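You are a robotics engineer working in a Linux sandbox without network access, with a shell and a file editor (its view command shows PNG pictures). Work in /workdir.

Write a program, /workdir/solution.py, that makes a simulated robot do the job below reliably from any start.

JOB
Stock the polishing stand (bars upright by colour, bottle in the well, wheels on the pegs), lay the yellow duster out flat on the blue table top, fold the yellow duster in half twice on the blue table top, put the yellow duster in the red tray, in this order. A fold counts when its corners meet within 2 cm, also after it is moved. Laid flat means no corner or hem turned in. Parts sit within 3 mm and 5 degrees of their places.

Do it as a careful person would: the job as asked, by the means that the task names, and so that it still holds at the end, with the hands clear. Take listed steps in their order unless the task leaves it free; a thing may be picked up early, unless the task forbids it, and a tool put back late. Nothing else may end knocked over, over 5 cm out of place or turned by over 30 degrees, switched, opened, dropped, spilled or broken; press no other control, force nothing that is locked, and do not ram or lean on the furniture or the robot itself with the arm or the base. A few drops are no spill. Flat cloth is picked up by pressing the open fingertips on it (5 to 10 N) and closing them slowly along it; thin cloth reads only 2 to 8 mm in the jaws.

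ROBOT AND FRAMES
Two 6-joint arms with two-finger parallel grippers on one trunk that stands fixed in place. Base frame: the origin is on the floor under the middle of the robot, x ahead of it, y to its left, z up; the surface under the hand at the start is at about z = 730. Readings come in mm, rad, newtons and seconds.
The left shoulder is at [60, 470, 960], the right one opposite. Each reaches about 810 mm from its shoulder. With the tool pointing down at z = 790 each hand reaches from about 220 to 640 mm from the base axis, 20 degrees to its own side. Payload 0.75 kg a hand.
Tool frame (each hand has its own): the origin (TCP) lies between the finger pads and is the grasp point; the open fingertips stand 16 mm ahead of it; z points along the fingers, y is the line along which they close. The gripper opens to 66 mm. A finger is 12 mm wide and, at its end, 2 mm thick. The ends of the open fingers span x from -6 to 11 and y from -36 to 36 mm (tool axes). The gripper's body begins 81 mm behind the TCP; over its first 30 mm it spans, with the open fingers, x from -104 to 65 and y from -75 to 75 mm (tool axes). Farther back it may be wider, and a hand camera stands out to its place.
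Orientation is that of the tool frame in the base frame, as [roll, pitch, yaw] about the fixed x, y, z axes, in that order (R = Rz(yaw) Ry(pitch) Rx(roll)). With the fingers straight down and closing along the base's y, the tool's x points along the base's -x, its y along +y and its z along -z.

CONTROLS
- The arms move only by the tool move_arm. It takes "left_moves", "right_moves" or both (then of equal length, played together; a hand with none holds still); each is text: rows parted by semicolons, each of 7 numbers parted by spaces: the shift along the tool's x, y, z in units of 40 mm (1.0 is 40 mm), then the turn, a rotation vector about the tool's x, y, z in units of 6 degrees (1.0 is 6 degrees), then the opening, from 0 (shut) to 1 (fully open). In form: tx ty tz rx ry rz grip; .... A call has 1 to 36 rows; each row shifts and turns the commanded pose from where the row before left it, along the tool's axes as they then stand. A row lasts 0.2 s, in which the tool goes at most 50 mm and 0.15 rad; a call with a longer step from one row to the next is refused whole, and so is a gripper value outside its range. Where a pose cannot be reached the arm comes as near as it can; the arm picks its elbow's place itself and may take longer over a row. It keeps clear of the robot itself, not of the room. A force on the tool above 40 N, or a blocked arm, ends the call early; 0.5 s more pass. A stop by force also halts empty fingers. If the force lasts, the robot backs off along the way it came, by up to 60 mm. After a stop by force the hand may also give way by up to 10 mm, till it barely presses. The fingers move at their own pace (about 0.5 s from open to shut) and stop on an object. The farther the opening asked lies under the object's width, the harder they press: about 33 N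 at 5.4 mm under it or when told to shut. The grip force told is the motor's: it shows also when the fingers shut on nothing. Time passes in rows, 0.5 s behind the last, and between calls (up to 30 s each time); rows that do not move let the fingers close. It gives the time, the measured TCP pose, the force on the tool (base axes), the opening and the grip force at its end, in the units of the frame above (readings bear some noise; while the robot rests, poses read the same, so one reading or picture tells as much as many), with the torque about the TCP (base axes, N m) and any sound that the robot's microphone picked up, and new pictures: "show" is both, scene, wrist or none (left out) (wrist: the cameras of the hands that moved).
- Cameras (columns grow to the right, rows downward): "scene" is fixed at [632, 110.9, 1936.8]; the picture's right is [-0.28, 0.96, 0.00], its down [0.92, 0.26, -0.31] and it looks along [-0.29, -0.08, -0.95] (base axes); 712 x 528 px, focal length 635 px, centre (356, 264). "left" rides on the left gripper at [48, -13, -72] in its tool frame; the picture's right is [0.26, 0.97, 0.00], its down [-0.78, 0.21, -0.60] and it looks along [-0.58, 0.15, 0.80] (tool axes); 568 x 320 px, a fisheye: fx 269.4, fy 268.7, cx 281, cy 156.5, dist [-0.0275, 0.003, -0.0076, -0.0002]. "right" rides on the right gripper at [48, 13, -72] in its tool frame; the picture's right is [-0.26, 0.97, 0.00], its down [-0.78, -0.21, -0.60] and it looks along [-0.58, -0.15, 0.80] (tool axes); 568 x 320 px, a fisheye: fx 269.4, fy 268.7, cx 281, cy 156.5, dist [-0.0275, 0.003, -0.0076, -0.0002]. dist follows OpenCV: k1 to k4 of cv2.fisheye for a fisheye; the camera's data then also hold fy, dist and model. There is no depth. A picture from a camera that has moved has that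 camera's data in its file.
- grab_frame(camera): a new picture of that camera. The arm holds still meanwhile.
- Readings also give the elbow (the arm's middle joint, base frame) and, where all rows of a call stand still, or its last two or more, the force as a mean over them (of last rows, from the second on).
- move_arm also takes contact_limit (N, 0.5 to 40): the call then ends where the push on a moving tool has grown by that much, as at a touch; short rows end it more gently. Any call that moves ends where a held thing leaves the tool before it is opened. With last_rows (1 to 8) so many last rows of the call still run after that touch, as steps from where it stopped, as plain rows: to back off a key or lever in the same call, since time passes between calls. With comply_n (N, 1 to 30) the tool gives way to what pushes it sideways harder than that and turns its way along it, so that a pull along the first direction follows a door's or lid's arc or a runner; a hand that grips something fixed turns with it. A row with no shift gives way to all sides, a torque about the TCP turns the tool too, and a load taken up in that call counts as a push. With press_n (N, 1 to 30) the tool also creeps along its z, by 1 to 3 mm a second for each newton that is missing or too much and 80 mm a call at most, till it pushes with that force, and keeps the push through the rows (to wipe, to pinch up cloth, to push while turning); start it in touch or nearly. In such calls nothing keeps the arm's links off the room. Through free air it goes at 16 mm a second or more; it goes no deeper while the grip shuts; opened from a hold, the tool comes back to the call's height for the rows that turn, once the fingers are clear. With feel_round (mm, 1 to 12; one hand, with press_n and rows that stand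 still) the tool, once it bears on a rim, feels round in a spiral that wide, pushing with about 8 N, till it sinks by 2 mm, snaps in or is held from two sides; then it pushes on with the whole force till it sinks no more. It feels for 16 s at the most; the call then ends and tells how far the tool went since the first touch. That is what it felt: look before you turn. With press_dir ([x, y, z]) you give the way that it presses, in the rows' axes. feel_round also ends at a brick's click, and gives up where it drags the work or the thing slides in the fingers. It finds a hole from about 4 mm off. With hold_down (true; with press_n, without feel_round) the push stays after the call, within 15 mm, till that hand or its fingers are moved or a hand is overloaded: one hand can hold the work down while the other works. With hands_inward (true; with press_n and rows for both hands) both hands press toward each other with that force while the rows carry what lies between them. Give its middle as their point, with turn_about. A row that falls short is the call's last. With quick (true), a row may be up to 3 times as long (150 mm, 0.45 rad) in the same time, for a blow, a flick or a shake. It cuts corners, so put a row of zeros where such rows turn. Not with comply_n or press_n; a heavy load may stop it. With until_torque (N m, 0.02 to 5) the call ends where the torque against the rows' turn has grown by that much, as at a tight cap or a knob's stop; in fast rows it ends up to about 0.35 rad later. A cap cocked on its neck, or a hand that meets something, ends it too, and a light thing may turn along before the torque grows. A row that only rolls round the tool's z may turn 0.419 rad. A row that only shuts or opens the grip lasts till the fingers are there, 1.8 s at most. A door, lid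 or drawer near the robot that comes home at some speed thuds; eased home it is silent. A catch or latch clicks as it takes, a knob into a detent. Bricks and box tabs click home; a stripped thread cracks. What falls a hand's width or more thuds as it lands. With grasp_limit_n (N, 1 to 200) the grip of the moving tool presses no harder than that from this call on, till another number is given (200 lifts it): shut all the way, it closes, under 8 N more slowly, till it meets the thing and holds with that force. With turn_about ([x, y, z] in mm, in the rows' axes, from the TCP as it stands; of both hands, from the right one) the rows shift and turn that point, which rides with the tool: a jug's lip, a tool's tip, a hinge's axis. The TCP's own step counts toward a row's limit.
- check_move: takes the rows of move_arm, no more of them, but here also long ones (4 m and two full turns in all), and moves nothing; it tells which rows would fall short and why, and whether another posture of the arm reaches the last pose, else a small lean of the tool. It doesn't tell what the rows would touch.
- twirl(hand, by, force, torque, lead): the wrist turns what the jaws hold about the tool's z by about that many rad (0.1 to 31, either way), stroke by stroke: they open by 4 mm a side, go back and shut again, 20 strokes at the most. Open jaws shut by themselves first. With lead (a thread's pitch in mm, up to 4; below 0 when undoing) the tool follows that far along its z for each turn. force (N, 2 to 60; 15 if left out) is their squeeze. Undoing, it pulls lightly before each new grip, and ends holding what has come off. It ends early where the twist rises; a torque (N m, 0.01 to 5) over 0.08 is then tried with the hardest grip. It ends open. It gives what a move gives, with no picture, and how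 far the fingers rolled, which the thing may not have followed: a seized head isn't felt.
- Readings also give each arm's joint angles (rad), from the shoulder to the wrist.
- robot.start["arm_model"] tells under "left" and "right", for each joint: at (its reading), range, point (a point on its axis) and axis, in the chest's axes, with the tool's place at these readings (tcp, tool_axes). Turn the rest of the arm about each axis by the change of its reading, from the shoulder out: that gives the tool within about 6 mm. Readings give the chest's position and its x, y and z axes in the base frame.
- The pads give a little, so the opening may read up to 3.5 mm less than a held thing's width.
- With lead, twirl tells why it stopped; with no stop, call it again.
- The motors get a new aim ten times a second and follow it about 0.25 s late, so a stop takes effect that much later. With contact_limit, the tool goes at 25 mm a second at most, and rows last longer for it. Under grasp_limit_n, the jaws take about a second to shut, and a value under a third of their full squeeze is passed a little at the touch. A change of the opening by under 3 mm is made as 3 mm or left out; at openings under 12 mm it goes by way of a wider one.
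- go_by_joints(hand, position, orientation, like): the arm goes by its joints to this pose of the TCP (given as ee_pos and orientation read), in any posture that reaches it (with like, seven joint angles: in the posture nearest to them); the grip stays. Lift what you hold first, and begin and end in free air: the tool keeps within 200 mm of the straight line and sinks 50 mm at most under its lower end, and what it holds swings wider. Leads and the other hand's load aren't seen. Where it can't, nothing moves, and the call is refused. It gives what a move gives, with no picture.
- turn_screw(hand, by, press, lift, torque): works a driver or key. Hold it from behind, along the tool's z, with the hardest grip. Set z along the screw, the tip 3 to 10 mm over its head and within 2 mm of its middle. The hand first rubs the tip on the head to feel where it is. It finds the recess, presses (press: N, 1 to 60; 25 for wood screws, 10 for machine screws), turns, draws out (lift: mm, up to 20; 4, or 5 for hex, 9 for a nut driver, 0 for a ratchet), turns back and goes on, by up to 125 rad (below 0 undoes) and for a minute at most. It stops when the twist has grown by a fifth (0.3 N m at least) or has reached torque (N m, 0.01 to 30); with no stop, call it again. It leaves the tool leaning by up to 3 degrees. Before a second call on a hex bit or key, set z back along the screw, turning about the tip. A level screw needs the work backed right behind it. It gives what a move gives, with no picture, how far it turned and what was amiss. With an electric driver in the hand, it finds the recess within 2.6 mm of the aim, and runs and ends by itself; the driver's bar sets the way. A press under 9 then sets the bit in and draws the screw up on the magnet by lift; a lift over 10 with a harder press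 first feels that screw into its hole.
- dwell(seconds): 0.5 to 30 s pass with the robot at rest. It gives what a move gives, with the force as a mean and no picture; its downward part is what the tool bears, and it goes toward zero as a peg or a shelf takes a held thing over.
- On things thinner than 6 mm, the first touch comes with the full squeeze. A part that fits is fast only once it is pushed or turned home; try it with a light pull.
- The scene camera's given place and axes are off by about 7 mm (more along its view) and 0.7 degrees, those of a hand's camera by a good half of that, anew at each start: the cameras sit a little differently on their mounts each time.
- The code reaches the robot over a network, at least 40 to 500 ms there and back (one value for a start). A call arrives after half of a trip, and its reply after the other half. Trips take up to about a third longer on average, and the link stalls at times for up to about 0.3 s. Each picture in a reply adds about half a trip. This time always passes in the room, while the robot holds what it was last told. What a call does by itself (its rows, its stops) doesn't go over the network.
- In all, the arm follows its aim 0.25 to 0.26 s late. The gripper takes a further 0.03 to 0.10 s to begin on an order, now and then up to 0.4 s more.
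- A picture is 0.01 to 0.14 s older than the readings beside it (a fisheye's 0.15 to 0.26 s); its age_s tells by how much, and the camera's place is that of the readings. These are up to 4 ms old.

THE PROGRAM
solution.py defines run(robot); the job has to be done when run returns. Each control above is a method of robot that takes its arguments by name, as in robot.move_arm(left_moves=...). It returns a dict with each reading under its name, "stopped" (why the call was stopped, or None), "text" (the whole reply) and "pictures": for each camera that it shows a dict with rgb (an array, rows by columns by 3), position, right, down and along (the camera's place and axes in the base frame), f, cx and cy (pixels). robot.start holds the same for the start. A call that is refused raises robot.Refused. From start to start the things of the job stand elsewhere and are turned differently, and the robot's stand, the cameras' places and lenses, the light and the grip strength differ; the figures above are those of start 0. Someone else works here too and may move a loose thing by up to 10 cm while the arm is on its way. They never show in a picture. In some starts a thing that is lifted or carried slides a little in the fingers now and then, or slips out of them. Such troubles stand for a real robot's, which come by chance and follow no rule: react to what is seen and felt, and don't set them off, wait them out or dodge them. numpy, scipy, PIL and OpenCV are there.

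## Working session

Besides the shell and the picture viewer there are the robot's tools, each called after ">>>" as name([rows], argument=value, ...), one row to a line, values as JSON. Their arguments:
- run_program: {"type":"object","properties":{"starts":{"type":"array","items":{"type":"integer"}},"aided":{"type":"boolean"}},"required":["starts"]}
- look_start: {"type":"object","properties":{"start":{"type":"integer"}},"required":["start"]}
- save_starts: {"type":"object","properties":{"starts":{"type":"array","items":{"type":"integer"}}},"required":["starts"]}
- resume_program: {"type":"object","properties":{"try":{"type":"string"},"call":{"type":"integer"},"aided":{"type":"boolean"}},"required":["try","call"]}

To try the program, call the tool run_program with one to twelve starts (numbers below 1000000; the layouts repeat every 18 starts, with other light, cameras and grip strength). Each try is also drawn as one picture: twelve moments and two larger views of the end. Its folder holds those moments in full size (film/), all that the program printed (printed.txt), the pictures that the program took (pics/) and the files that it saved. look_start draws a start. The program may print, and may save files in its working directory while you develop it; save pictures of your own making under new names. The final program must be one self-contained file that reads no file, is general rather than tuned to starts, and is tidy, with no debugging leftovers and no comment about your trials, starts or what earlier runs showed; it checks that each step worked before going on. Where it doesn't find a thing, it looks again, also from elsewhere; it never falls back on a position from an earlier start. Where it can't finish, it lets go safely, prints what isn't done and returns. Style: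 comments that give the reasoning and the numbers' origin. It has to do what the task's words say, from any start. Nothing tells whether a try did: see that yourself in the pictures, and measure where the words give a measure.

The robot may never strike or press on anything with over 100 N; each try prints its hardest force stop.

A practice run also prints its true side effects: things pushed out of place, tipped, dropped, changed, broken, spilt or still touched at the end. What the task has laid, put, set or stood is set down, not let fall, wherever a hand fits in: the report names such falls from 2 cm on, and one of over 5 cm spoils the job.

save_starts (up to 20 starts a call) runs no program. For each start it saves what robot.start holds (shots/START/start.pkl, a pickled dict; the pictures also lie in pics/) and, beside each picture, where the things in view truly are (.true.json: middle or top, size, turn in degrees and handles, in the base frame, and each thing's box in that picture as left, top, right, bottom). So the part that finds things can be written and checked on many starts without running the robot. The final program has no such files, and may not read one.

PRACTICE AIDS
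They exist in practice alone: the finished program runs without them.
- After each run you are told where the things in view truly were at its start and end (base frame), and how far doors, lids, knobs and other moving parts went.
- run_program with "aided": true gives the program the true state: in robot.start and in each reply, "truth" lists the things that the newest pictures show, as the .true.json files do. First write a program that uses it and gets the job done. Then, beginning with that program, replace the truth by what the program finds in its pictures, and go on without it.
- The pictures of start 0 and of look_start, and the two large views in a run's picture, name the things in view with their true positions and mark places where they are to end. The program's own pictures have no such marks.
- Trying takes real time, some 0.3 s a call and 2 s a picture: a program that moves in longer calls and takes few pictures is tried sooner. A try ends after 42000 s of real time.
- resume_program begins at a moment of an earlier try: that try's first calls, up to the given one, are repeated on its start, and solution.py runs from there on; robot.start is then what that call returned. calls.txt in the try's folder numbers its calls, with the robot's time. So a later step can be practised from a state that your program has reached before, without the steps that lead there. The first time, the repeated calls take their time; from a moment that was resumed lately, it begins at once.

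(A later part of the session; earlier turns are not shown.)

```bash
cd /workdir && sed -n 110,220p src/20_vision.py; cat src/40_parts.py
```

```text
def grown(mask, pixels):
    """A mask widened by so many pixels, or narrowed if the number is negative."""
    disc = cv2.getStructuringElement(cv2.MORPH_ELLIPSE, (2 * abs(pixels) + 1,) * 2)
    return (cv2.dilate if pixels > 0 else cv2.erode)(mask.astype(np.uint8), disc) > 0


def blobs(mask, least):
    """Connected pieces of a mask with at least so many pixels, largest first."""
    count, labels, stats, _ = cv2.connectedComponentsWithStats(mask.astype(np.uint8))
    order = sorted(range(1, count), key=lambda k: -stats[k, cv2.CC_STAT_AREA])
    return [labels == k for k in order if stats[k, cv2.CC_STAT_AREA] >= least]


def mask_pixels(mask):
    return np.argwhere(mask)[:, ::-1].astype(float)


# An edge model is an array with one row per sample: point, direction across the edge, direction
# along it, and the mix of R, G, B that rises across it (all zero: any change of colour will do).
RED, GREEN, BLUE = (1, 0, 0), (0, 1, 0), (0, 0, 1)
BLUISH, LIGHT, ANY = (-1.5, 0, 1.5), (0.4, 0.4, 0.4), (0, 0, 0)


def edge_line(a, b, across, mix, step=4.0):
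    a, b = np.array(a, float), np.array(b, float)
    count = max(2, int(norm(b - a) / step))
    parts = (np.arange(count) + 1.0) / (count + 1)
    return np.c_[a + parts[:, None] * (b - a), np.tile([*across, *unit(b - a), *mix], (count, 1))]


def edge_box(x0, x1, y0, y1, z, mix, inward, step=4.0):
    """A level rectangle whose colour rises inward (1) or outward (-1)."""
    corners = np.array([(x0, y0, z), (x1, y0, z), (x1, y1, z), (x0, y1, z)], float)
    return np.vstack([edge_line(a, b, inward * np.cross(UP, unit(b - a)), mix, step)
                      for a, b in zip(corners, np.roll(corners, -1, 0))])


def ring(radius, z, count=32):
    angles = np.arange(count) * 2 * np.pi / count
    return np.c_[radius * np.cos(angles), radius * np.sin(angles), np.full(count, float(z))]


def edge_ring(centre, radius, mix, inward, count=32):
    out = ring(1.0, 0.0, count)
    return np.c_[centre + radius * out, -inward * out, np.cross(UP, out), np.tile(mix, (count, 1))]


def edge_pixels(view, seen_from, edges):
    """Pixels and unit normals of the edges for a camera at `seen_from` in the edges' own frame."""
    pixels = view.project(edges[:, :3], seen_from)
    along = unit(view.project(edges[:, :3] + 0.1 * edges[:, 6:9], seen_from) - pixels)
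    normals = np.c_[-along[:, 1], along[:, 0]]
    across = view.project(edges[:, :3] + 0.1 * edges[:, 3:6], seen_from) - pixels
    return pixels, normals * np.where(np.sum(normals * across, 1) < 0, -1, 1)[:, None]


class Matches:
    """For each edge sample, the nearest strong edge of the right kind within `reach` pixels."""

    def __init__(self, view, seen_from, edges, reach):
        pixels, normals = edge_pixels(view, seen_from, edges)
        shown = view.shows(pixels)
        edges, pixels, normals = edges[shown], pixels[shown], normals[shown]
        offsets = np.arange(-reach - 1, reach + 1.1, 0.5)
        colours = view.colours(pixels[:, None] + offsets[:, None] * normals[:, None], max(0.6, reach / 6))
        change, offsets = colours[:, 2:] - colours[:, :-2], offsets[1:-1]
        mixes = edges[:, None, 9:12]
        rise = np.where(mixes.any(-1), np.sum(change * mixes, -1), norm(change) / 1.5)
        peaks = (rise[:, 1:-1] >= rise[:, :-2]) & (rise[:, 1:-1] >= rise[:, 2:])
        best = np.argmax(peaks * rise[:, 1:-1] * np.exp(-0.5 * (offsets[1:-1] / reach) ** 2), 1) + 1
        before, top, after = (rise[np.arange(len(rise)), best + k] for k in (-1, 0, 1))
        found = (top >= before) & (top >= after) & (top > 6 / max(1.0, reach / 5))   # 6 levels a pixel beat the grain
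        shift = offsets[best] + 0.25 * (before - after) / np.minimum(before - 2 * top + after, -1e-6)
        self.view, self.sought = view, len(edges)
        self.points, self.normals = edges[found, :3], normals[found]
        self.pixels = (pixels + shift[:, None] * normals)[found]

    def misses(self, seen_from):
        return np.sum((self.view.project(self.points, seen_from) - self.pixels) * self.normals, 1)

    def hits(self, seen_from, within=0.9):
        return int(np.sum(np.abs(self.misses(seen_from)) < within))


def softened(misses, scale):
    """Residuals whose squares follow Cauchy's loss, so that wrong matches count little."""
    return scale * np.sign(misses) * np.sqrt(np.log1p((misses / scale) ** 2))


def fit_edges(view, edges, seen_from, spread, reaches=(8, 5, 3, 2)):
    """Fit numbers x, each about as large as `spread` says, until the edges lie on the picture's.

    seen_from(x) is the camera's pose in the edges' frame; `edges` may be a function of that pose.
    Returns x, the count of samples that agree and the count that were in view.
    """
    spread = np.asarray(spread, float)
    x, matches = np.zeros(len(spread)), None
    for reach in reaches:
        matches = Matches(view, seen_from(x), edges(seen_from(x)) if callable(edges) else edges, reach)
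        x = least_squares(lambda v: np.r_[softened(matches.misses(seen_from(v)), reach / 4), v / spread],
                          x, x_scale=spread, max_nfev=10).x
    return x, matches.hits(seen_from(x)), matches.sought


def edge_score(view, seen_from, edges, blur=2.0):
    """How well signed edges agree with the picture: a broad measure for coarse searches."""
    pixels, normals = edge_pixels(view, seen_from, edges)
    change = view.colours(pixels + 1.5 * blur * normals, blur) - view.colours(pixels - 1.5 * blur * normals, blur)
    return float(np.sum(np.tanh(np.sum(change * edges[:, 9:12], 1) / 40) * view.shows(pixels)))
# ---------------------------------------------------------------- finding the parts

def lathed(*profile):
    return np.vstack([ring(radius, z, 20) for radius, z in profile])


# Each kind about its middle, own z up as it is to stand. `coloured` leaves out the bottle's white cap.
SHAPES = {"bar": box_points(-11, 11, -17, 17, -36, 36),
          "bottle": lathed((16, -40), (16, 12), (9, 40)),
          "wheel": lathed((25, -9), (25, 9))}
COLOURED = dict(SHAPES, bottle=lathed((16, -40), (16, 12), (14, 19), (9, 26)))
TRAY_HALF, TRAY_RIM, TRAY_FLOOR = 105.0, 25.0, 4.0
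TRAY = box_points(-TRAY_HALF, TRAY_HALF, -TRAY_HALF, TRAY_HALF, 0, TRAY_RIM)
KINDS = {"blue": "bar", "green": "bar", "brown": "bar", "red": "bottle", "grey": "wheel"}
# The ways a kind can rest on the table: upright first, then as it may lie after a fall.
ON_SIDE = rot_y(np.pi / 2)
STANCES = {"bar": [np.eye(3), ON_SIDE, ON_SIDE @ rot_z(np.pi / 2)], "bottle": [np.eye(3), ON_SIDE],
           "wheel": [np.eye(3)]}


def resting(kind, x, y, yaw=0.0, stance=np.eye(3)):
    return Pose(at((x, y), -(SHAPES[kind] @ stance[2]).min()), rot_z(yaw) @ stance)


def drum_edges(radius, low, high, eye, rims):
    """The two sides of a cylinder about z, and what shows from `eye` of the rims at these heights."""
    edges = []
    for z in rims:
        rim = edge_ring((0, 0, z), radius, ANY, -1, int(2.5 * radius))
        end_shows = eye[2] > high if z == high else eye[2] < low
        edges.append(rim[end_shows | (np.sum(rim[:, 3:6] * (eye - rim[:, :3]), 1) > 0)])
    if norm(eye[:2]) > 1.3 * radius:
        for side in (-1, 1):
            out = rot_z(np.arctan2(eye[1], eye[0]) + side * np.arccos(radius / norm(eye[:2])))[:, 0]
            edges.append(edge_line(radius * out + low * UP, radius * out + high * UP, out, ANY, 2.0))
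    return edges


def part_edges(kind, eye):
    """The edges of a part that show from `eye`, in its own frame."""
    if kind == "wheel":
        face = 9.0 * np.sign(eye[2])
        return np.vstack(drum_edges(25.0, -9, 9, eye, (-9, 9)) + [edge_ring((0, 0, face), 5.5, ANY, 1, 24)])
    if kind == "bottle":
        return np.vstack(drum_edges(16.0, -40, 12, eye, [-40]) + drum_edges(8.7, 27, 40, eye, [40]))
    half, edges = np.diag(SHAPES[kind].max(0)), []
    for k, a, b in itertools.product(range(3), (-1, 1), (-1, 1)):
        faces = a * half[k - 1], b * half[k - 2]
        if any((eye - face) @ face > 0 for face in faces):
            edges.append(edge_line(sum(faces) - half[k], sum(faces) + half[k], unit(faces[0]), ANY, 2.0))
    return np.vstack(edges)


def sharpened(view, kind, pose_of, spread, reaches=(5, 3, 2)):
    """The pose pose_of(x) at which a part's edges lie on the picture's, and the share of them that do."""
    x, hits, sought = fit_edges(view, lambda eye: part_edges(kind, eye.p), lambda x: pose_of(x).inv() * view.pose,
                                spread, reaches)
    return pose_of(x), hits / max(sought, 30)


class Part:
    def __init__(self, colour, pose, match=1.0):
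        self.colour, self.kind, self.pose, self.match = colour, KINDS[colour], pose, match

    @property
    def upright(self):
        return abs(self.pose.R[2, 2]) > 0.9

    @property
    def points(self):
        return self.pose(SHAPES[self.kind])


class Outline:
    """The free border of a patch of colour, to which the outline of a convex body is fitted."""

    def __init__(self, view, blob):
        self.view, self.blob = view, blob
        contours = cv2.findContours(blob.astype(np.uint8), cv2.RETR_EXTERNAL, cv2.CHAIN_APPROX_NONE)[0]
        border = np.vstack(contours)[:, 0]
        border = border[view.shows(border) & grown(view.clear, -2)[border[:, 1], border[:, 0]]]
        # Outlines are convex in a pinhole picture, so work in one that looks straight at the patch.
        ahead = view.lens.rays(mask_pixels(blob).mean(0))
        across = unit(np.cross((0, 1, 0), ahead))
        self.axes = np.c_[across, np.cross(ahead, across), ahead]
        self.border = self.flat(view.lens.rays(border[::max(1, len(border) // 120)]))

    def flat(self, camera_points):
        X = camera_points @ self.axes
        return X[:, :2] / np.maximum(X[:, 2:], 1e-3) * self.view.lens.focal[0]

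    def misses(self, points):
        """Pixels by which the border lies outside the body's outline."""
        flat = self.flat(self.view.pose.inv()(points))
        hull = flat[cv2.convexHull(flat.astype(np.float32), returnPoints=False)[:, 0]]
        sides = unit(np.roll(hull, -1, 0) - hull)
        normals = np.c_[sides[:, 1], -sides[:, 0]]
        return (self.border @ normals.T - np.sum(normals * hull, 1)).max(1) + 1.0    # colour ends a pixel early

    def fit(self, shape, pose_of, spread):
        """The pose pose_of(x) that fits best. A last unknown takes up how generously the patch was cut."""
        spread = np.r_[spread, 1.5]
        x = np.zeros(len(spread))
        for scale in (6.0, 1.2):
            x = least_squares(lambda v: np.r_[softened(self.misses(pose_of(v[:-1])(shape)) + v[-1], scale),
                                              2 * v / spread], x, x_scale=spread, max_nfev=15).x
        return pose_of(x[:-1])

    def match(self, points):
        """The overlap of patch and body, as a part of what either covers in the clear."""
        body, blob = self.view.silhouette(points), grown(self.blob, 1)
        return np.sum(body & blob & self.view.clear) / max(1, np.sum((body | blob) & self.view.clear))


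def part_in(view, blob, colour):
    """The resting part that explains a patch best, or None."""
    kind, outline, found = KINDS[colour], Outline(view, blob), []
    if len(outline.border) < 12:
        return None
    for stance in STANCES[kind]:
        lying = stance[2, 2] < 0.5
        x, y, _ = view.lift(mask_pixels(blob).mean(0), resting(kind, 0, 0, 0, stance).p[2] - TABLE_Z)
        yaws = np.arange(0, 180, 45) if kind == "bar" else np.arange(0, 360, 60) if lying else [0]
        for yaw in np.radians(yaws):
            pose = outline.fit(COLOURED[kind], lambda v: resting(kind, x + v[0], y + v[1], yaw + v[2], stance),
                               (30, 30, 1.0))
            # A part counts as fallen only where that explains its patch clearly better.
            found.append(Part(colour, pose, outline.match(pose(COLOURED[kind])) - 0.05 * lying))
        if max(part.match for part in found) > 0.86:
            break
    part = max(found, key=lambda part: part.match)
    rough = part.pose
    part.pose = sharpened(view, kind, lambda v: rough.moved((v[0], v[1], 0), v[2] * UP), (4, 4, 0.3), (3, 2, 2))[0]
    return part


def tracked(view, part):
    """The part where a picture has it, if that is close to its known place. It need not show whole."""
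    pose, share = sharpened(view, part.kind, lambda v: part.pose.moved((v[0], v[1], 0), v[2] * UP),
                            (3, 3, 0.05), (10, 6, 3, 2))
    body = view.silhouette(pose(COLOURED[part.kind])) & view.clear
    coloured = view.painted(part.colour)[body].sum() / max(body.sum(), 200)
    note("tracked", part.colour, share, coloured, pose.p - part.pose.p)
    return Part(part.colour, pose, share) if min(share, coloured) > 0.3 and share + coloured > 1.05 else None


def patches(view, colour, region):
    """Patches of a part's colour with holes and notches filled, each with its area in mm2."""
    mask = view.painted(colour) & region
    if colour == "grey":
        mask &= view.light > 0.8 * np.median(view.light[region & view.clear])
    for blob in blobs(grown(grown(mask, -1), 1), 40):
        pixels = mask_pixels(blob)
        filled = cv2.fillConvexPoly(blob.astype(np.uint8), cv2.convexHull(pixels.astype(np.int32)), 1) > 0
        distance = norm(view.lift(pixels.mean(0), 20) - view.pose.p)
        yield filled, filled.sum() * (distance / view.lens.focal[0]) ** 2


class Finder(World):
    """Keeps track of the loose parts."""

    def __init__(self, robot):
        super().__init__(robot)
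        self.loose, self.seated, self.tray, self.heap = [], [], None, np.zeros((0, 3))

    def find_tray(self, view):
        """The tray is the one large red thing on the table. True if it is found."""
        for blob, area in patches(view, "red", self.over_table(view.spots(), 10)):
            if area > 15000:
                outline, (x, y, _) = Outline(view, blob), view.lift(mask_pixels(blob).mean(0), 10)
                fits = [outline.fit(TRAY, lambda v: on_table(x + v[0], y + v[1], yaw + v[2]), (40, 40, 1.0))
                        for yaw in (0.0, 45 * DEG)]
                best = max(fits, key=lambda pose: outline.match(pose(TRAY)))
                if outline.match(best(TRAY)) > 0.85:
                    self.tray = on_table(*best.p[:2], wrap(best.yaw, np.pi / 2))
                    return True
        return False

    def on_stand(self, points, margin=0.0):
        return (np.abs(self.stand.inv()(points)[..., :2]) < np.add(PLATE_HALF, margin)).all(-1)

    def parts_seen(self, view):
        region = self.over_table(view.spots(), 10) | self.over_table(view.spots(80), 10)
        stand = view.silhouette(self.stand(box_points(*STAND_BOX)))
        for body in [part.points for part in self.seated] + [self.tray(TRAY)]:
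            region &= ~grown(view.silhouette(body), 3)
        region &= ~grown(grown(view.painted("yellow"), -1), 4)      # the duster's shaded folds look brown
        seen = []
        for colour, kind in KINDS.items():
            found = []
            for blob, area in patches(view, colour, region & ~grown(stand, 2) if kind == "wheel" else region):
                # From a bar's end face (750 mm2) to its broadside (2900), less what may be hidden.
                part = part_in(view, blob, colour) if 450 < area < 5000 else None
                if part and part.match > 0.62 and self.over_table(part.pose.p, -5):
                    found.append(part)
            found.sort(key=lambda part: -part.match)
            seen += found[:len(PEGS) if kind == "wheel" else 1]
        return seen

    def notice(self, view):
        """Bring the loose parts up to date with a picture. Returns those that it shows."""
        def plain(part):
            shown = view.shows(view.project(part.points)).mean()
            return shown > 0.7 and norm(part.pose.p - view.pose.p) < 380 if view.arm else shown > 0.55

        def same(a, b):
            return a.colour == b.colour and (a.kind != "wheel" or norm(a.pose.p - b.pose.p) < 40)

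        def gone(part):
            return plain(part) and not view.painted(part.colour)[view.silhouette(part.points)].mean() > 0.25

        seen = [part for part in self.parts_seen(view) if plain(part)]
        if view.arm is None:
            self.heap = view.lift(mask_pixels(grown(view.painted("yellow"), -1))[::10], 10)
        self.loose = seen + [old for old in self.loose if not any(same(old, new) for new in seen) and not gone(old)]
        return seen
```

```bash
cd /workdir && cp -r src src_old6 && python3 - <<'E'
s=open('src/55_cloth.py').read()
s=s.replace('''    def chord(self''','''    def end(self, way, width, guess, depth):
        """The middle of the duster's last `depth` mm along `way`, and the direction that this end faces.
        The duster is `width` wide there, with its middle about in line with the point `guess`."""
        points = self.outline[self.free]
        front = (points @ way).max(initial=-1e3)
        points = points[points @ way > front - depth]
        if len(points) * STEP < 0.6 * width:
            raise Lost

        def misses(v):
            local = (points - v[:2]) @ rot_z(angle_of(way) + v[2])[:2, :2]
            return np.r_[softened(np.maximum(local[:, 0], np.abs(local[:, 1]) - width / 2), 2.0), cross(way, v[:2] - guess) / 20]

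        starts = [guess + (front - 3 - guess @ way) * way + aside * left_of(way) for aside in (0, -20, 20)]
        v = min((least_squares(misses, [*start, 0.0], x_scale=[1, 1, 0.01]) for start in starts), key=lambda fit: fit.cost).x
        return v[:2], rot_z(angle_of(way) + v[2])[:2, 0]

    def chord(self''')
s=s.replace('''    found = blobs(grown(grown(view.painted("yellow"), 2), -2), 300)
''','''    # The arms are known only roughly by their poses. Better, all that is neither duster nor table hides something.
    known, view.clear = view.clear, np.ones_like(view.clear)
    yellow, (u, v) = view.painted("yellow"), (view.chroma - view.reference).transpose(2, 0, 1)
    view.clear = known | grown(grown(yellow | (v - u > -0.2) & (view.light > 22), 2), -2)
    found = blobs(grown(grown(yellow, 2), -2), 300)
''')
open('src/55_cloth.py','w').write(s)

s=open('src/60_hands.py').read()
s=s.replace('''    def carry_both(self, middles, apart, speed=22.0, toe=0.0, fling=()):
        """The same for the middle between both hands' fingertips. By the second point the hands are side by side
        and so far apart. With `toe` they turn the ends of what they hold away from the robot."""''','''    def carry_both(self, middles, apart, speed=22.0, toe=0.0, fling=(), yaw=0.0):
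        """The same for the middle between both hands' fingertips. By the second point the hands are so far apart
        and side by side, facing `yaw`. With `toe` they turn the ends of what they hold away from the robot."""''')
s=s.replace("yaws, spans = undone * wrap(angle_of(left - right) - np.pi / 2), apart","yaws, spans = yaw + undone * wrap(angle_of(left - right) - np.pi / 2 - yaw), apart")
open('src/60_hands.py','w').write(s)

s=open('src/70_duster.py').read()
s=s.replace("self.bed[0] - SIDE / 2 + 18, y]","self.bed[0] - SIDE / 2 + 30, y]")
open('src/70_duster.py','w').write(s)

s=open('src/80_fold.py').read()
tray=s[s.index("    def into_tray"):]
new='''# ---------------------------------------------------------------- folding, and the tray

FOLD_TAB = 27.0                         # a pinched hem comes to lie this far beyond the fingertips
FOLD_TWIST = 2.0
FOLD_X = 250.0
END_SPAN, END_OUT = 64.0, 6.0           # the strip's end is straddled this wide, one finger so far outside it
END_TAB, END_ASIDE = 54.0, 0.0
COMB_HEIGHT = 13.0                      # four layers lie 11 high


class Folder(Spreader):
    """Each fold ends with a look at the half that rests, and the hands bring the held end onto that half's end."""

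    def fold_across(self, cloth):
        """The first fold. Both hands hang the duster by its near hem, sweep the far half onto the table with its
        hem toward the robot, and come back with the near half. So the creased hem keeps its side up, and lies flat."""
        middle, ahead, size = cloth.frame()
        near, out = cloth.end(-ahead, size[1], middle, 90)
        spots = {arm: cloth.nearest(near - side * (size[1] / 2 - HEM_END) * left_of(out)) - HEM_DEPTH * out
                 for arm, side in zip(self.arms, (1, -1))}
        pair = self.best_pair(*(self.pinch_options(arm, spot, left_of(out), (0,), SPAN) for arm, spot in spots.items()))
        if not pair:
            raise Lost
        apart = self.pinch_both(*pair[1:]) - 2
        cloth_truth(self, "pinched!")
        length, start = SIDE - FOLD_TAB, np.array([FOLD_X, self.bed[1] - 10])
        # The lower hem touches down at once and trails 40 mm, so that it can't turn under.
        sweep = [(0, 0.6), (0, 1.1), (25, 0.9), (40 + 0.3 * length, 0.8), (40 + 0.52 * length, 0.68), (40 + 0.62 * length, 0.54)]
        self.carry_both([at(tips(self.left) + tips(self.right), 2 * 40 + TABLE_Z) / 2, *(at(start + step * X, part * length) for step, part in sweep)], apart, 17)
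        end, out = self.duster().end(-X, SIDE, start, 90)
        cloth_truth(self, "up")
        note("end", end, angle_of(-out) / DEG)
        # The resting half lies askew by as much as one hand has taken in more cloth than the other.
        goal, radius = end - FOLD_TAB * out, SIDE / 2 - FOLD_TAB
        arc = [(radius + 5, radius + 5), (0.55 * radius, 0.8 * radius), (0.17 * radius, 0.42 * radius), (3, 24), (0, 11)]
        self.carry_both([at(goal - step * out, height) for step, height in arc], apart, 12, yaw=FOLD_TWIST * angle_of(-out))
        cloth_truth(self, "laid")
        note("tips", tips(self.left), tips(self.right), goal)
        self.let_go(*self.arms)

    def straddle(self, arm, edge, inward, span, out):
        """Take all the layers at an edge: one finger pins them, while the other comes from `out` mm outside and
        pushes them up into a ridge. A pinch from above would get the top layer only."""
        pose = self.pinch_pose(arm, edge + (span / 2 - out) * inward, left_of(inward), span=span)
        # The inner finger stands on the layers, and the outer one has to reach the table all the same.
        self.pinch(arm, pose and pose.moved(3 * UP, 3 * DEG * np.cross(-UP, np.r_[inward, 0])), span, 0.45 * span * inward)

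    def arc(self, arm, way, stations):
        """Take the fingertips through (point, pitch along `way`, yaw) stations, the angles counted from now on."""
        rows = paced([(*tips(arm), 0, 0), *((*point, 100 * pitch, 100 * yaw) for point, pitch, yaw in stations)], 13)[1:]
        turns = [rot_z(yaw / 100) @ rot(pitch / 100 * np.r_[left_of(way), 0]) @ arm.pose.R for pitch, yaw in rows[:, 3:]]
        self.bear({arm: [Pose(row[:3] - R @ PINCH, R) for row, R in zip(rows, turns)]})

    def fold_along(self, cloth):
        """The second fold: the left hand brings the strip's right end onto its left end."""
        arm, (middle, ahead, size) = self.left, cloth.frame()
        end, out = cloth.end(-left_of(ahead), size[0], middle, 90)
        self.straddle(arm, cloth.nearest(end), -out, END_SPAN, END_OUT)
        cloth_truth(self, "pinched!")
        # Only 88 mm are free between the jaws and the fold. On a higher arc the resting half would be dragged.
        start, run = tips(arm)[:2], -(SIDE - 2 * END_TAB) * out
        self.arc(arm, -out, [(at(start + part * run, height), part * 20 * DEG, 0)
                             for part, height in ((0.06, 23), (0.25, 55), (0.5, 65), (0.62, 63))])
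        end, way = self.duster().end(-out, size[0], middle, 60)
        cloth_truth(self, "up")
        start, turn = tips(arm)[:2], wrap(angle_of(way) - angle_of(-out))
        run = end - END_TAB * way - END_ASIDE * left_of(way) - start
        note("end", end, turn / DEG, run)
        self.arc(arm, way, [(at(start + part * run, height), part * 8 * DEG, part * turn)
                            for part, height in ((0.4, 55), (0.85, 32), (1, 18))])
        cloth_truth(self, "laid")
        note("tips", tips(arm), start + run)
        # The rear finger stays, and the front one makes room for the end to unroll.
        parts = np.linspace(0.25, 1, 4)
        self.play({arm: [arm.pose.moved(part * np.r_[20 * way, 6]) for part in parts]}, {arm: np.maximum(13, 40 * parts)})
        self.go(arm, hovering(arm.pose, FLIGHT), speed=15)

    def comb(self, start, end, height):
        """Draw both open fingertips, side by side, just over the duster. That unrolls what curls back on top."""
        options = [(*option, arm) for arm in self.arms for option in self.pinch_options(arm, end, end - start, (0, -15, 15, -30, 30), 64)]
        for _, pose, arm in sorted(options, key=lambda option: option[0]):
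            first, last = (Pose(at(spot, height) - pose.R @ PINCH, pose.R) for spot in (start, end))
            if min(arm.room(first), arm.room(hovering(first, 75))) > 0.02:
                self.fly(arm, hovering(first, 75), opening=64)
                self.go(arm, first.raised(4), speed=12)
                lift, zs = 0.0, []                              # the joints' friction changes the height on the way
                for part in np.linspace(0, 1, 6):
                    self.go(arm, first.toward(last, part).raised(lift), speed=10)
                    lift += 0.7 * (TABLE_Z + height - tips(arm)[2]); zs.append(tips(arm)[2] - 730)
                note("comb", arm.name, np.array(zs))
                self.go(arm, hovering(arm.pose, FLIGHT), speed=15)
                self.park(arm)
                return

    def comb_packet(self, cloth, aside=25.0, height=COMB_HEIGHT):
        """The outer layer's end stays rolled up as the jaws had it."""
        middle, ahead, size = cloth.frame()
        way = left_of(ahead)
        end = middle + size[1] / 2 * way - aside * ahead
        self.comb(end - 115 * way, end + 12 * way, height)

'''
open('src/80_fold.py','w').write(new+tray)
E
cat > dev/main_k4.py <<'E'
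def rel(w, tag):
    w.release(); cloth = w.duster(); t = true(w, 'yellow duster')[0]; c = np.array(t['own_corners']) - (0, 0, 730)
    note('=', tag, c.astype(int).tolist(), 'top', t['top_z'] - 730, {'%d%d' % (i, j): round(norm(c[i] - c[j])) for i in range(4) for j in range(i) if norm(c[i] - c[j]) < 120}, np.round(cloth.frame()[2]))
    checkpoint(w); return cloth
def relay(w, cloth):
    hem = max((h for h in cloth.hems() if h.whole), key=lambda h: h.inward[0]); w.lay_back(hem, w.hem_grip(cloth, hem, True)); c = rel(w, 'L'); note(c.flat(), c.shortfalls()); return c
def f1(w, c): w.fold_across(c); return rel(w, 'f1')
def f2(w, c): w.fold_along(c); return rel(w, 'f2')
def cb(w, c, **k): w.comb_packet(c, **k); return rel(w, 'cb')
def views(w, cloth):
    m, ahead, size = cloth.frame(); spot = m - size[0] / 2 * ahead * 0.6 + (size[1] / 2 - 22) * left_of(ahead)
    peek(w, w.left, spot, -60, 20, 45); w.park()
def G(**k): globals().update(k)
def run(robot):
    w = restore(Folder, robot, resumed(robot))
    try:
        job = queued(); cloth = w.duster(); cloth_truth(w, 'start')
        exec(job, globals(), dict(w=w, c=cloth))
    except Exception:
        note(traceback.format_exc())
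E
cat > dev/queue.txt <<'E'
c=relay(w,c); c=f1(w,c); c=f2(w,c); c=cb(w,c); views(w,c)
E
./b.sh main_k4
```

```text
(no output)
```

>>> resume_program(try="045_start0", call=260, aided=true)

```text
start 0: the program ran to its end; ended at 784 s after 68 calls; force stops 0; side effects: none; picture: runs/079_start0/film.png
truly, at the start (base frame, mm): compound bar middle [380.0, -221.0, 766.0], turned -118.0 degrees; compound bar middle [386.0, -277.0, 766.0], turned 44.0 degrees; compound bar middle [316.0, 28.0, 766.0], turned 109.0 degrees; felt wheel middle [332.0, -69.0, 739.0], turned 58.0 degrees; felt wheel middle [305.0, -216.0, 739.0], turned 76.0 degrees; felt wheel middle [303.0, -331.0, 739.0], turned 110.0 degrees; polish bottle middle [433.0, -381.0, 770.0], turned -48.0 degrees; yellow duster middle [505.0, 97.0, 750.0], its own corners [[527.0, 59.0, 731.0], [508.0, -37.0, 733.0], [458.0, 104.0, 799.0], [561.0, 197.0, 731.0]], 30% lying open; blue table top top [493.0, 80.0, 730.0], turned 90.0 degrees; red tray top [450.0, 375.0, 734.0], turned 90.0 degrees; red tray middle [450.0, 375.0, 742.0], turned -90.0 degrees
truly, at the end (base frame, mm): compound bar middle [562.0, -142.0, 774.0], turned -91.0 degrees; compound bar middle [563.0, -201.0, 774.0], turned 90.0 degrees; compound bar middle [563.0, -263.0, 774.0], turned 90.0 degrees; felt wheel middle [500.0, -146.0, 747.0], turned 20.0 degrees; felt wheel middle [500.0, -314.0, 747.0], turned 47.0 degrees; felt wheel middle [500.0, -230.0, 747.0], turned 88.0 degrees; polish bottle middle [561.0, -330.0, 778.0], turned -1.0 degrees; yellow duster middle [348.0, 164.0, 738.0], its own corners [[284.0, 242.0, 760.0], [301.0, 214.0, 761.0], [288.0, 238.0, 731.0], [286.0, 228.0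, 732.0]], 25% lying open; blue table top top [493.0, 80.0, 730.0], turned 90.0 degrees; red tray top [450.0, 375.0, 734.0], turned 90.0 degrees; brown spares box left lid wing middle [332.0, -685.0, 731.0], turned to 0.0 degrees (shut 90.0, open 0.0); white tray middle [192.0, 682.0, 740.0], turned 0.0 degrees; brown spares box lid flap middle [428.0, -587.0, 731.0], turned to 0.0 degrees (shut 90.0, open 0.0); brown spares box lid middle [428.0, -688.0, 731.0], turned to 0.0 degrees (shut 90.0, open 0.0); brown spares box left back ear middle [322.0, -795.0, 731.0], turned to 0.0 degrees (shut 90.0, open 0.0); brown spares box back wall middle [428.0, -795.0, 731.0], turned to -0.0 degrees (shut 90.0, open 0.0)
truly, parts that move: brown spares box left lid wing turns from 90 (shut) to 0 (open) degrees: 0 at the start, 0 to 0 on the way, 0 at the end; brown spares box lid flap turns from 90 (shut) to 0 (open) degrees: 0 at the start, 0 to 0 on the way, 0 at the end; brown spares box lid turns from 90 (shut) to 0 (open) degrees: 0 at the start, 0 to 0 on the way, 0 at the end; brown spares box left back ear turns from 90 (shut) to 0 (open) degrees: 0 at the start, 0 to 0 on the way, 0 at the end; brown spares box back wall turns from 90 (shut) to 0 (open) degrees: -0 at the start, -0 to -0 on the way, -0 at the end; brown spares box right lid wing turns from 90 (shut) to 0 (open) degrees: 0 at the start, 0 to 0 on the way, 0 at the end
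```

```bash
cd /workdir; dev/fk.sh 079; python3 dev/raw.py 4 0.65 079:all
```

```text
== 079_start0
260 JOB c=relay(w,c); c=f1(w,c); c=f2(w,c); c=cb(w,c); views(w,c)
261 HEM [248.2 203.8] [262.2 -87.7] 0.65 1.11
266 left w 1.90
271 right w 2.90
271 run 265.00 251.29
273 sheet [[328,-60,296],[349,-66,62],[360,218,49],[314,202,304]]  top 325.00 
275 laid [[289,-59,1],[545,-71,6],[565,222,3],[281,206,1]]  top 23.00 
280 = L [[267,-57,1],[545,-71,6],[565,222,3],[276,228,2]] top 14.00 {} [291. 292.]
280 True [7.8 4.7 4.4 5.6]
285 right w 2.60
290 left w 4.00
291 pinched! [[285,-56,1],[542,-52,6],[538,242,4],[292,229,1]]  top 16.00 
293 up [[451,-67,134],[278,-58,1],[291,234,1],[449,204,124]]  top 148.00 
293 end [278.8 87.2] -2.54
295 laid [[296,-57,13],[285,-57,1],[288,236,1],[318,222,5]]  top 28.00 
295 tips [321.2 216.2 746.8] [294.5 -44.5 745.9] [305.7 86. ]
300 = f1 [[278,-54,1],[285,-57,1],[288,236,1],[292,229,4]] top 21.00 {10: 8,32: 9} [141. 295.]
305 left w 2.90
306 pinched! [[291,-67,1],[314,-58,1],[290,216,1],[292,207,4]]  top 30.00 
308 up [[286,79,33],[311,72,33],[291,223,1],[293,215,4]]  top 81.00 
308 end [349.9 221.7] -0.63 [ 8.1 59.7]
310 laid [[288,145,9],[317,130,12],[285,228,1],[288,220,3]]  top 57.00 
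310 tips [347.5 166.4 749.9] [348.7 167.7]
314 = f2 [[290,147,11],[307,133,18],[285,228,1],[288,220,4]] top 47.00 {10: 23,20: 82,21: 99,30: 73,31: 90,32: 9} [144. 151.]
322 comb left [14.8 12.1 12.2 13.3 14.2 13. ]
325 = cb [[284,242,30],[301,214,31],[288,238,1],[286,228,2]] top 48.00 {10: 33,20: 30,21: 41,30: 31,31: 36,32: 10} [144. 149.]
```

View /workdir/v/a.png

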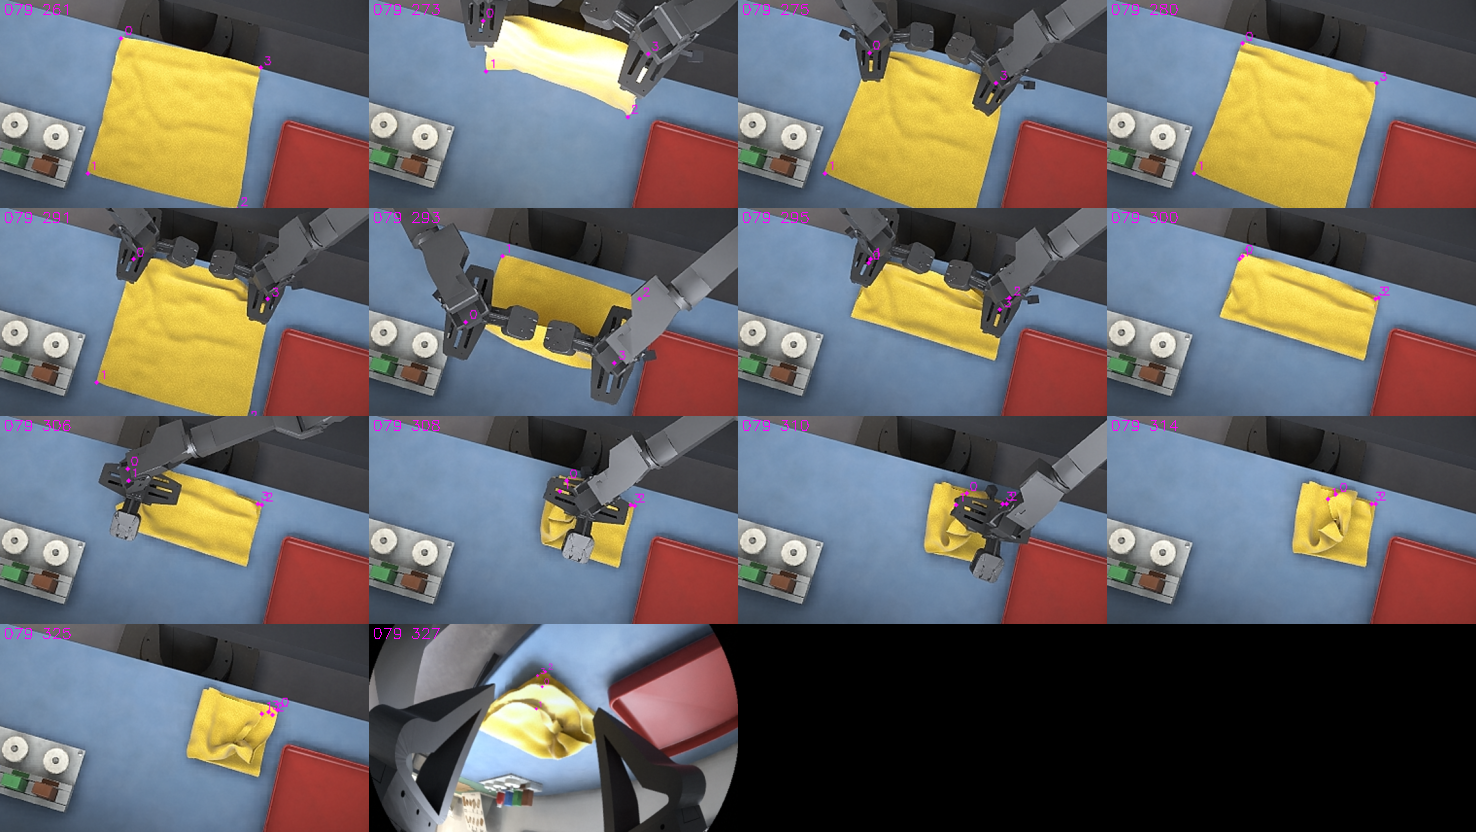

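```bash
cd /workdir && grep -h "pressed\|pinched left" runs/079*/out.txt runs/076*/out.txt | tail -4 | cut -c1-200; python3 dev/sv.py 4 1.3 079:300,306,308,314; cp v/a.png v/b.png;  python3 dev/raw.py 1 1.6 079:327; python3 -c "
import cv2,numpy as np
a=cv2.imread('v/a.png');b=cv2.imread('v/b.png');W=max(a.shape[1],b.shape[1])
f=lambda i:np.pad(i,((0,0),(0,W-i.shape[1]),(0,0)))
cv2.imwrite('v/a.png',np.vstack([f(b),f(a)]))"; cat dev/sv.py
```

```text
[304 728s 290w] pressed left [340.8 -32.  731.4] [ 0.5  0.4 -1.6] [ 0.5 -1.1 15.4] heading -0.64 lean 3.00
[305 731s 304w] pinched left [ 0.4 14.2 -1. ] [  5.7 -11.7   8.6] 2.90
[283 669s 11w] pressed left [370.1 -44.  733.2] [-0.1 -2.8  1.9] [-6.5 11.  10.2] heading -2.02 lean 18.24
[284 672s 21w] pinched left [ 4.  11.7  2.4] [  3.7 -11.1   8.1] 3.80
"""python3 dev/sv.py cols res run:num,num|all|tag=a,b ... : top-view crops (scene), true corners marked; tags come from out.txt"""
import sys,re,os; sys.path.insert(0,'/workdir/dev')
from off import *
def topview(v,res=1.2,h=2,marks=True):
    tx,ty=v.d['given']['table'][:2]
    xs=np.arange(190,620,res); ys=np.arange(ty-210,ty+250,res)+float(os.environ.get("DY",0))
    P=np.stack([*np.meshgrid(xs,ys,indexing='ij'),np.full((len(xs),len(ys)),730.+h)],-1)
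    px=v.project(P).astype(np.float32)
    im=cv2.remap(v.rgb.astype(np.uint8),px[...,0],px[...,1],cv2.INTER_CUBIC)
    if marks:
        for t in v.truth or []:
            if t['name']=='yellow duster':
                for k,c in enumerate(t['own_corners']):
                    q=v.lift(v.project(np.array(c)),h); u=(int((q[1]-ys[0])/res),int((q[0]-xs[0])/res))
                    cv2.circle(im,u,2,(255,0,255),-1); cv2.putText(im,'%d:%d'%(k,c[2]-730),(u[0]+4,u[1]-3),0,.35,(255,0,255),1)
    return im
if __name__=='__main__':
    ims=[];labels=[]
    for a in sys.argv[3:]:
        run,nums=a.split(':')
        for d in sorted(glob.glob('/workdir/runs/%s'%run) or glob.glob('/workdir/runs/%s*'%run)):
            if nums.startswith('tag='):
                ns=[int(l[1:].split()[0]) for l in open(d+'/out.txt') if re.search(r'\] (%s)\S* CLOTH'%nums[4:].replace(',','|'),l)]
                have=[int(f[-7:-4]) for f in glob.glob(d+'/v*.pkl')]
                fs=[d+'/v%03d.pkl'%max(h for h in have if h<=n) for n in ns]
            else: fs=sorted(glob.glob(d+'/v*.pkl')) if nums=='all' else [d+'/v%03d.pkl'%int(n) for n in nums.split(',')]
            for f in fs:
                v=load(f); labels.append(d.split('start')[-1]+' '+f[-7:-4]); res=float(sys.argv[2])
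                ims.append(topview(v,res) if v.name=='scene' else cv2.resize(img(v),None,fx=460/res/568,fy=460/res/568,interpolation=cv2.INTER_AREA))
    show(ims,int(sys.argv[1]),1,labels)
```

View /workdir/v/a.png

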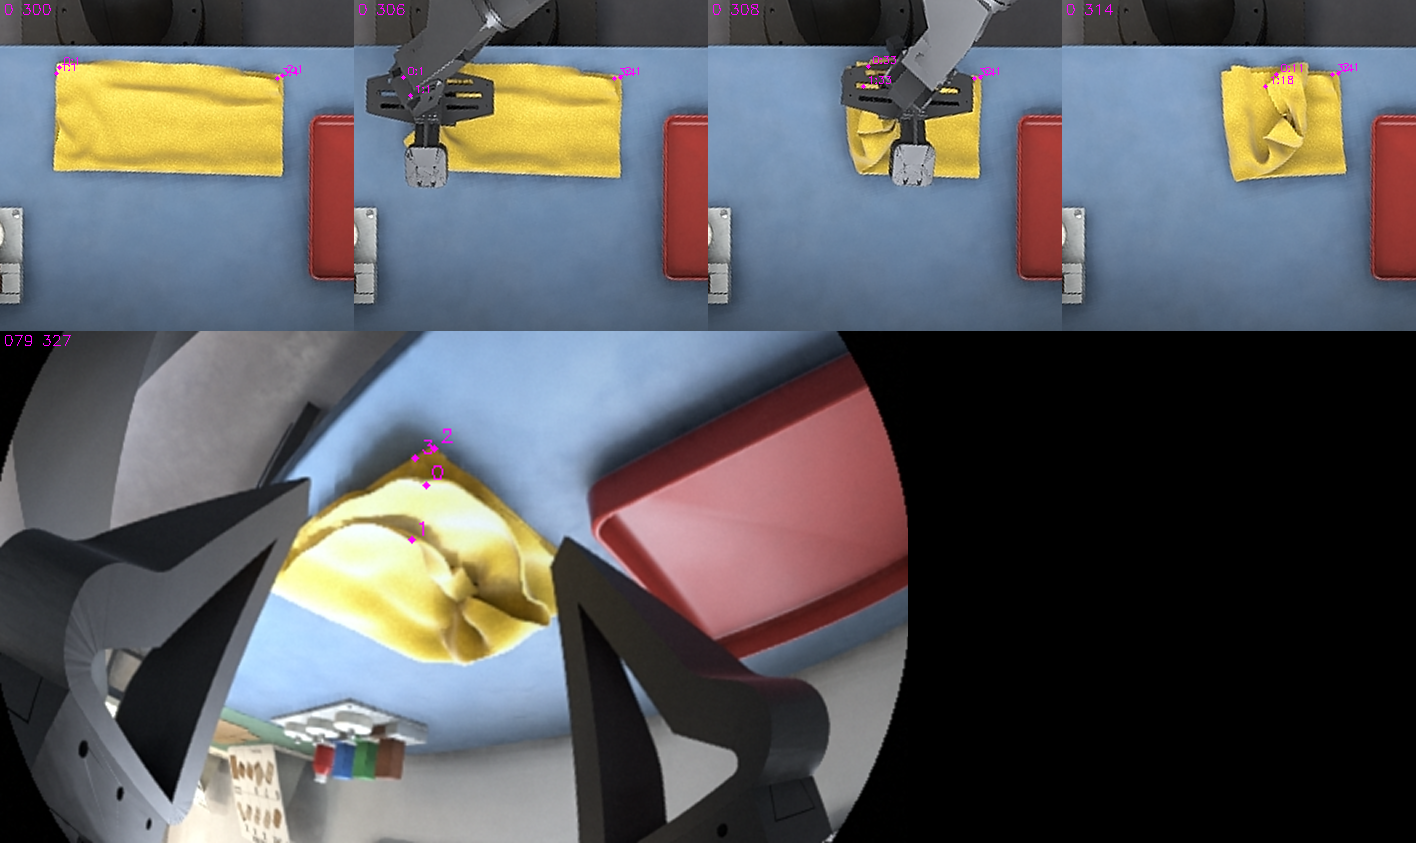

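```bash
cd /workdir
echo "079_start0/ck300.pkl" >> dev/resume.txt; echo "079_start0/ck280.pkl" >> dev/resume.txt
python3 - <<'E'
s=open('src/80_fold.py').read()
s=s.replace("COMB_HEIGHT =","END_TOP, END_DX, END_TILT, END_STILL, END_SIDE, END_SPEED = 100.0, 0.0, 3.0, 0.45, 1, 13\nCOMB_HEIGHT =")
s=s.replace("3 * DEG * np.cross(-UP, np.r_[inward, 0])), span, 0.45 * span * inward)","END_TILT * DEG * np.cross(-UP, np.r_[inward, 0])), span, END_STILL * span * inward)")
s=s.replace("cloth.end(-left_of(ahead), size[0], middle, 90)","cloth.end(-END_SIDE * left_of(ahead), size[0], middle, 90)")
s=s.replace("cloth.nearest(end), -out, END_SPAN","cloth.nearest(end + END_DX * ahead), -out, END_SPAN")
s=s.replace("((0.06, 23), (0.25, 55), (0.5, 65), (0.62, 63))","((0.06, 0.3 * END_TOP), (0.25, 0.8 * END_TOP), (0.5, END_TOP), (0.7, 0.85 * END_TOP))")
s=s.replace("((0.4, 55), (0.85, 32), (1, 18))","((0.4, 0.65 * END_TOP), (0.85, 34), (1, 18))")
s=s.replace("END_ASIDE * left_of(way) - start","(END_ASIDE + END_DX) * END_SIDE * left_of(way) - start").replace("in stations)], 13)","in stations)], END_SPEED)")
s=s.replace("        way = left_of(ahead)\n        end = middle + size[1]","        way = END_SIDE * left_of(ahead)\n        end = middle + size[1]")
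open('src/80_fold.py','w').write(s)
s=open('dev/main_k4.py').read()
s=s.replace("(size[1] / 2 - 22) * left_of(ahead)\n    peek(w, w.left, spot, -60, 20, 45)","END_SIDE * (size[1] / 2 - 52) * left_of(ahead)\n    peek(w, w.left if END_SIDE > 0 else w.right, spot, -60 * END_SIDE, 10, 75)")
s=s.replace("def G(","def all2(w, c):\n    c = f2(w, c); views(w, c); c = cb(w, c); views(w, c); return c\ndef G(")
open('dev/main_k4.py','w').write(s)
E
cat > dev/queue.txt <<'E'
all2(w,c)
G(END_SIDE=-1); all2(w,c)
G(END_OUT=12., END_TAB=48., END_TILT=4.); all2(w,c)
E
./b.sh main_k4
```

```text
(no output)
```

>>> resume_program(try="079_start0", call=300, aided=true)

```text
start 0: the program ran to its end; ended at 795 s after 32 calls; force stops 0; side effects: none; picture: runs/080_start0/film.png
truly, at the start (base frame, mm): compound bar middle [380.0, -221.0, 766.0], turned -118.0 degrees; compound bar middle [386.0, -277.0, 766.0], turned 44.0 degrees; compound bar middle [316.0, 28.0, 766.0], turned 109.0 degrees; felt wheel middle [332.0, -69.0, 739.0], turned 58.0 degrees; felt wheel middle [305.0, -216.0, 739.0], turned 76.0 degrees; felt wheel middle [303.0, -331.0, 739.0], turned 110.0 degrees; polish bottle middle [433.0, -381.0, 770.0], turned -48.0 degrees; yellow duster middle [505.0, 97.0, 750.0], its own corners [[527.0, 59.0, 731.0], [508.0, -37.0, 733.0], [458.0, 104.0, 799.0], [561.0, 197.0, 731.0]], 30% lying open; blue table top top [493.0, 80.0, 730.0], turned 90.0 degrees; red tray top [450.0, 375.0, 734.0], turned 90.0 degrees; red tray middle [450.0, 375.0, 742.0], turned -90.0 degrees
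truly, at the end (base frame, mm): compound bar middle [562.0, -142.0, 774.0], turned -91.0 degrees; compound bar middle [563.0, -201.0, 774.0], turned 90.0 degrees; compound bar middle [563.0, -263.0, 774.0], turned 90.0 degrees; felt wheel middle [500.0, -146.0, 747.0], turned 20.0 degrees; felt wheel middle [500.0, -314.0, 747.0], turned 47.0 degrees; felt wheel middle [500.0, -230.0, 747.0], turned 88.0 degrees; polish bottle middle [561.0, -330.0, 778.0], turned -1.0 degrees; yellow duster middle [344.0, 211.0, 737.0], its own corners [[298.0, 288.0, 765.0], [306.0, 279.0, 764.0], [307.0, 288.0, 731.0], [309.0, 278.0, 733.0]], 25% lying open; blue table top top [493.0, 80.0, 730.0], turned 90.0 degrees; red tray top [450.0, 375.0, 734.0], turned 90.0 degrees; brown spares box left lid wing middle [332.0, -685.0, 731.0], turned to 0.0 degrees (shut 90.0, open 0.0); white tray middle [192.0, 682.0, 740.0], turned 0.0 degrees; brown spares box lid flap middle [428.0, -587.0, 731.0], turned to 0.0 degrees (shut 90.0, open 0.0); brown spares box lid middle [428.0, -688.0, 731.0], turned to 0.0 degrees (shut 90.0, open 0.0); brown spares box left back ear middle [322.0, -795.0, 731.0], turned to 0.0 degrees (shut 90.0, open 0.0); brown spares box back wall middle [428.0, -795.0, 731.0], turned to -0.0 degrees (shut 90.0, open 0.0)
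truly, parts that move: brown spares box left lid wing turns from 90 (shut) to 0 (open) degrees: 0 at the start, 0 to 0 on the way, 0 at the end; brown spares box lid flap turns from 90 (shut) to 0 (open) degrees: 0 at the start, 0 to 0 on the way, 0 at the end; brown spares box lid turns from 90 (shut) to 0 (open) degrees: 0 at the start, 0 to 0 on the way, 0 at the end; brown spares box left back ear turns from 90 (shut) to 0 (open) degrees: 0 at the start, 0 to 0 on the way, 0 at the end; brown spares box back wall turns from 90 (shut) to 0 (open) degrees: -0 at the start, -0 to -0 on the way, -0 at the end; brown spares box right lid wing turns from 90 (shut) to 0 (open) degrees: 0 at the start, 0 to 0 on the way, 0 at the end
```

>>> resume_program(try="079_start0", call=300, aided=true)

```text
start 0: the program ran to its end; ended at 736 s after 9 calls; force stops 0; side effects: duster is still touched; picture: runs/081_start0/film.png
truly, at the start (base frame, mm): compound bar middle [380.0, -221.0, 766.0], turned -118.0 degrees; compound bar middle [386.0, -277.0, 766.0], turned 44.0 degrees; compound bar middle [316.0, 28.0, 766.0], turned 109.0 degrees; felt wheel middle [332.0, -69.0, 739.0], turned 58.0 degrees; felt wheel middle [305.0, -216.0, 739.0], turned 76.0 degrees; felt wheel middle [303.0, -331.0, 739.0], turned 110.0 degrees; polish bottle middle [433.0, -381.0, 770.0], turned -48.0 degrees; yellow duster middle [505.0, 97.0, 750.0], its own corners [[527.0, 59.0, 731.0], [508.0, -37.0, 733.0], [458.0, 104.0, 799.0], [561.0, 197.0, 731.0]], 30% lying open; blue table top top [493.0, 80.0, 730.0], turned 90.0 degrees; red tray top [450.0, 375.0, 734.0], turned 90.0 degrees; red tray middle [450.0, 375.0, 742.0], turned -90.0 degrees
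truly, at the end (base frame, mm): compound bar middle [562.0, -142.0, 774.0], turned -91.0 degrees; compound bar middle [563.0, -201.0, 774.0], turned 90.0 degrees; compound bar middle [563.0, -263.0, 774.0], turned 90.0 degrees; felt wheel middle [500.0, -146.0, 747.0], turned 20.0 degrees; felt wheel middle [500.0, -314.0, 747.0], turned 47.0 degrees; felt wheel middle [500.0, -230.0, 747.0], turned 88.0 degrees; polish bottle middle [561.0, -330.0, 778.0], turned -1.0 degrees; yellow duster middle [343.0, 38.0, 756.0], its own corners [[272.0, -64.0, 731.0], [283.0, -67.0, 731.0], [305.0, 86.0, 807.0], [298.0, 83.0, 812.0]], 30% lying open; blue table top top [493.0, 80.0, 730.0], turned 90.0 degrees; red tray top [450.0, 375.0, 734.0], turned 90.0 degrees; brown spares box left lid wing middle [332.0, -685.0, 731.0], turned to 0.0 degrees (shut 90.0, open 0.0); brown spares box lid flap middle [428.0, -587.0, 731.0], turned to 0.0 degrees (shut 90.0, open 0.0); brown spares box lid middle [428.0, -688.0, 731.0], turned to 0.0 degrees (shut 90.0, open 0.0); brown spares box left back ear middle [322.0, -795.0, 731.0], turned to 0.0 degrees (shut 90.0, open 0.0); brown spares box back wall middle [428.0, -795.0, 731.0], turned to -0.0 degrees (shut 90.0, open 0.0); brown spares box right lid wing middle [524.0, -685.0, 731.0], turned to 0.0 degrees (shut 90.0, open 0.0)
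truly, parts that move: brown spares box left lid wing turns from 90 (shut) to 0 (open) degrees: 0 at the start, 0 to 0 on the way, 0 at the end; brown spares box lid flap turns from 90 (shut) to 0 (open) degrees: 0 at the start, 0 to 0 on the way, 0 at the end; brown spares box lid turns from 90 (shut) to 0 (open) degrees: 0 at the start, 0 to 0 on the way, 0 at the end; brown spares box left back ear turns from 90 (shut) to 0 (open) degrees: 0 at the start, 0 to 0 on the way, 0 at the end; brown spares box back wall turns from 90 (shut) to 0 (open) degrees: -0 at the start, -0 to -0 on the way, -0 at the end; brown spares box right lid wing turns from 90 (shut) to 0 (open) degrees: 0 at the start, 0 to 0 on the way, 0 at the end
```

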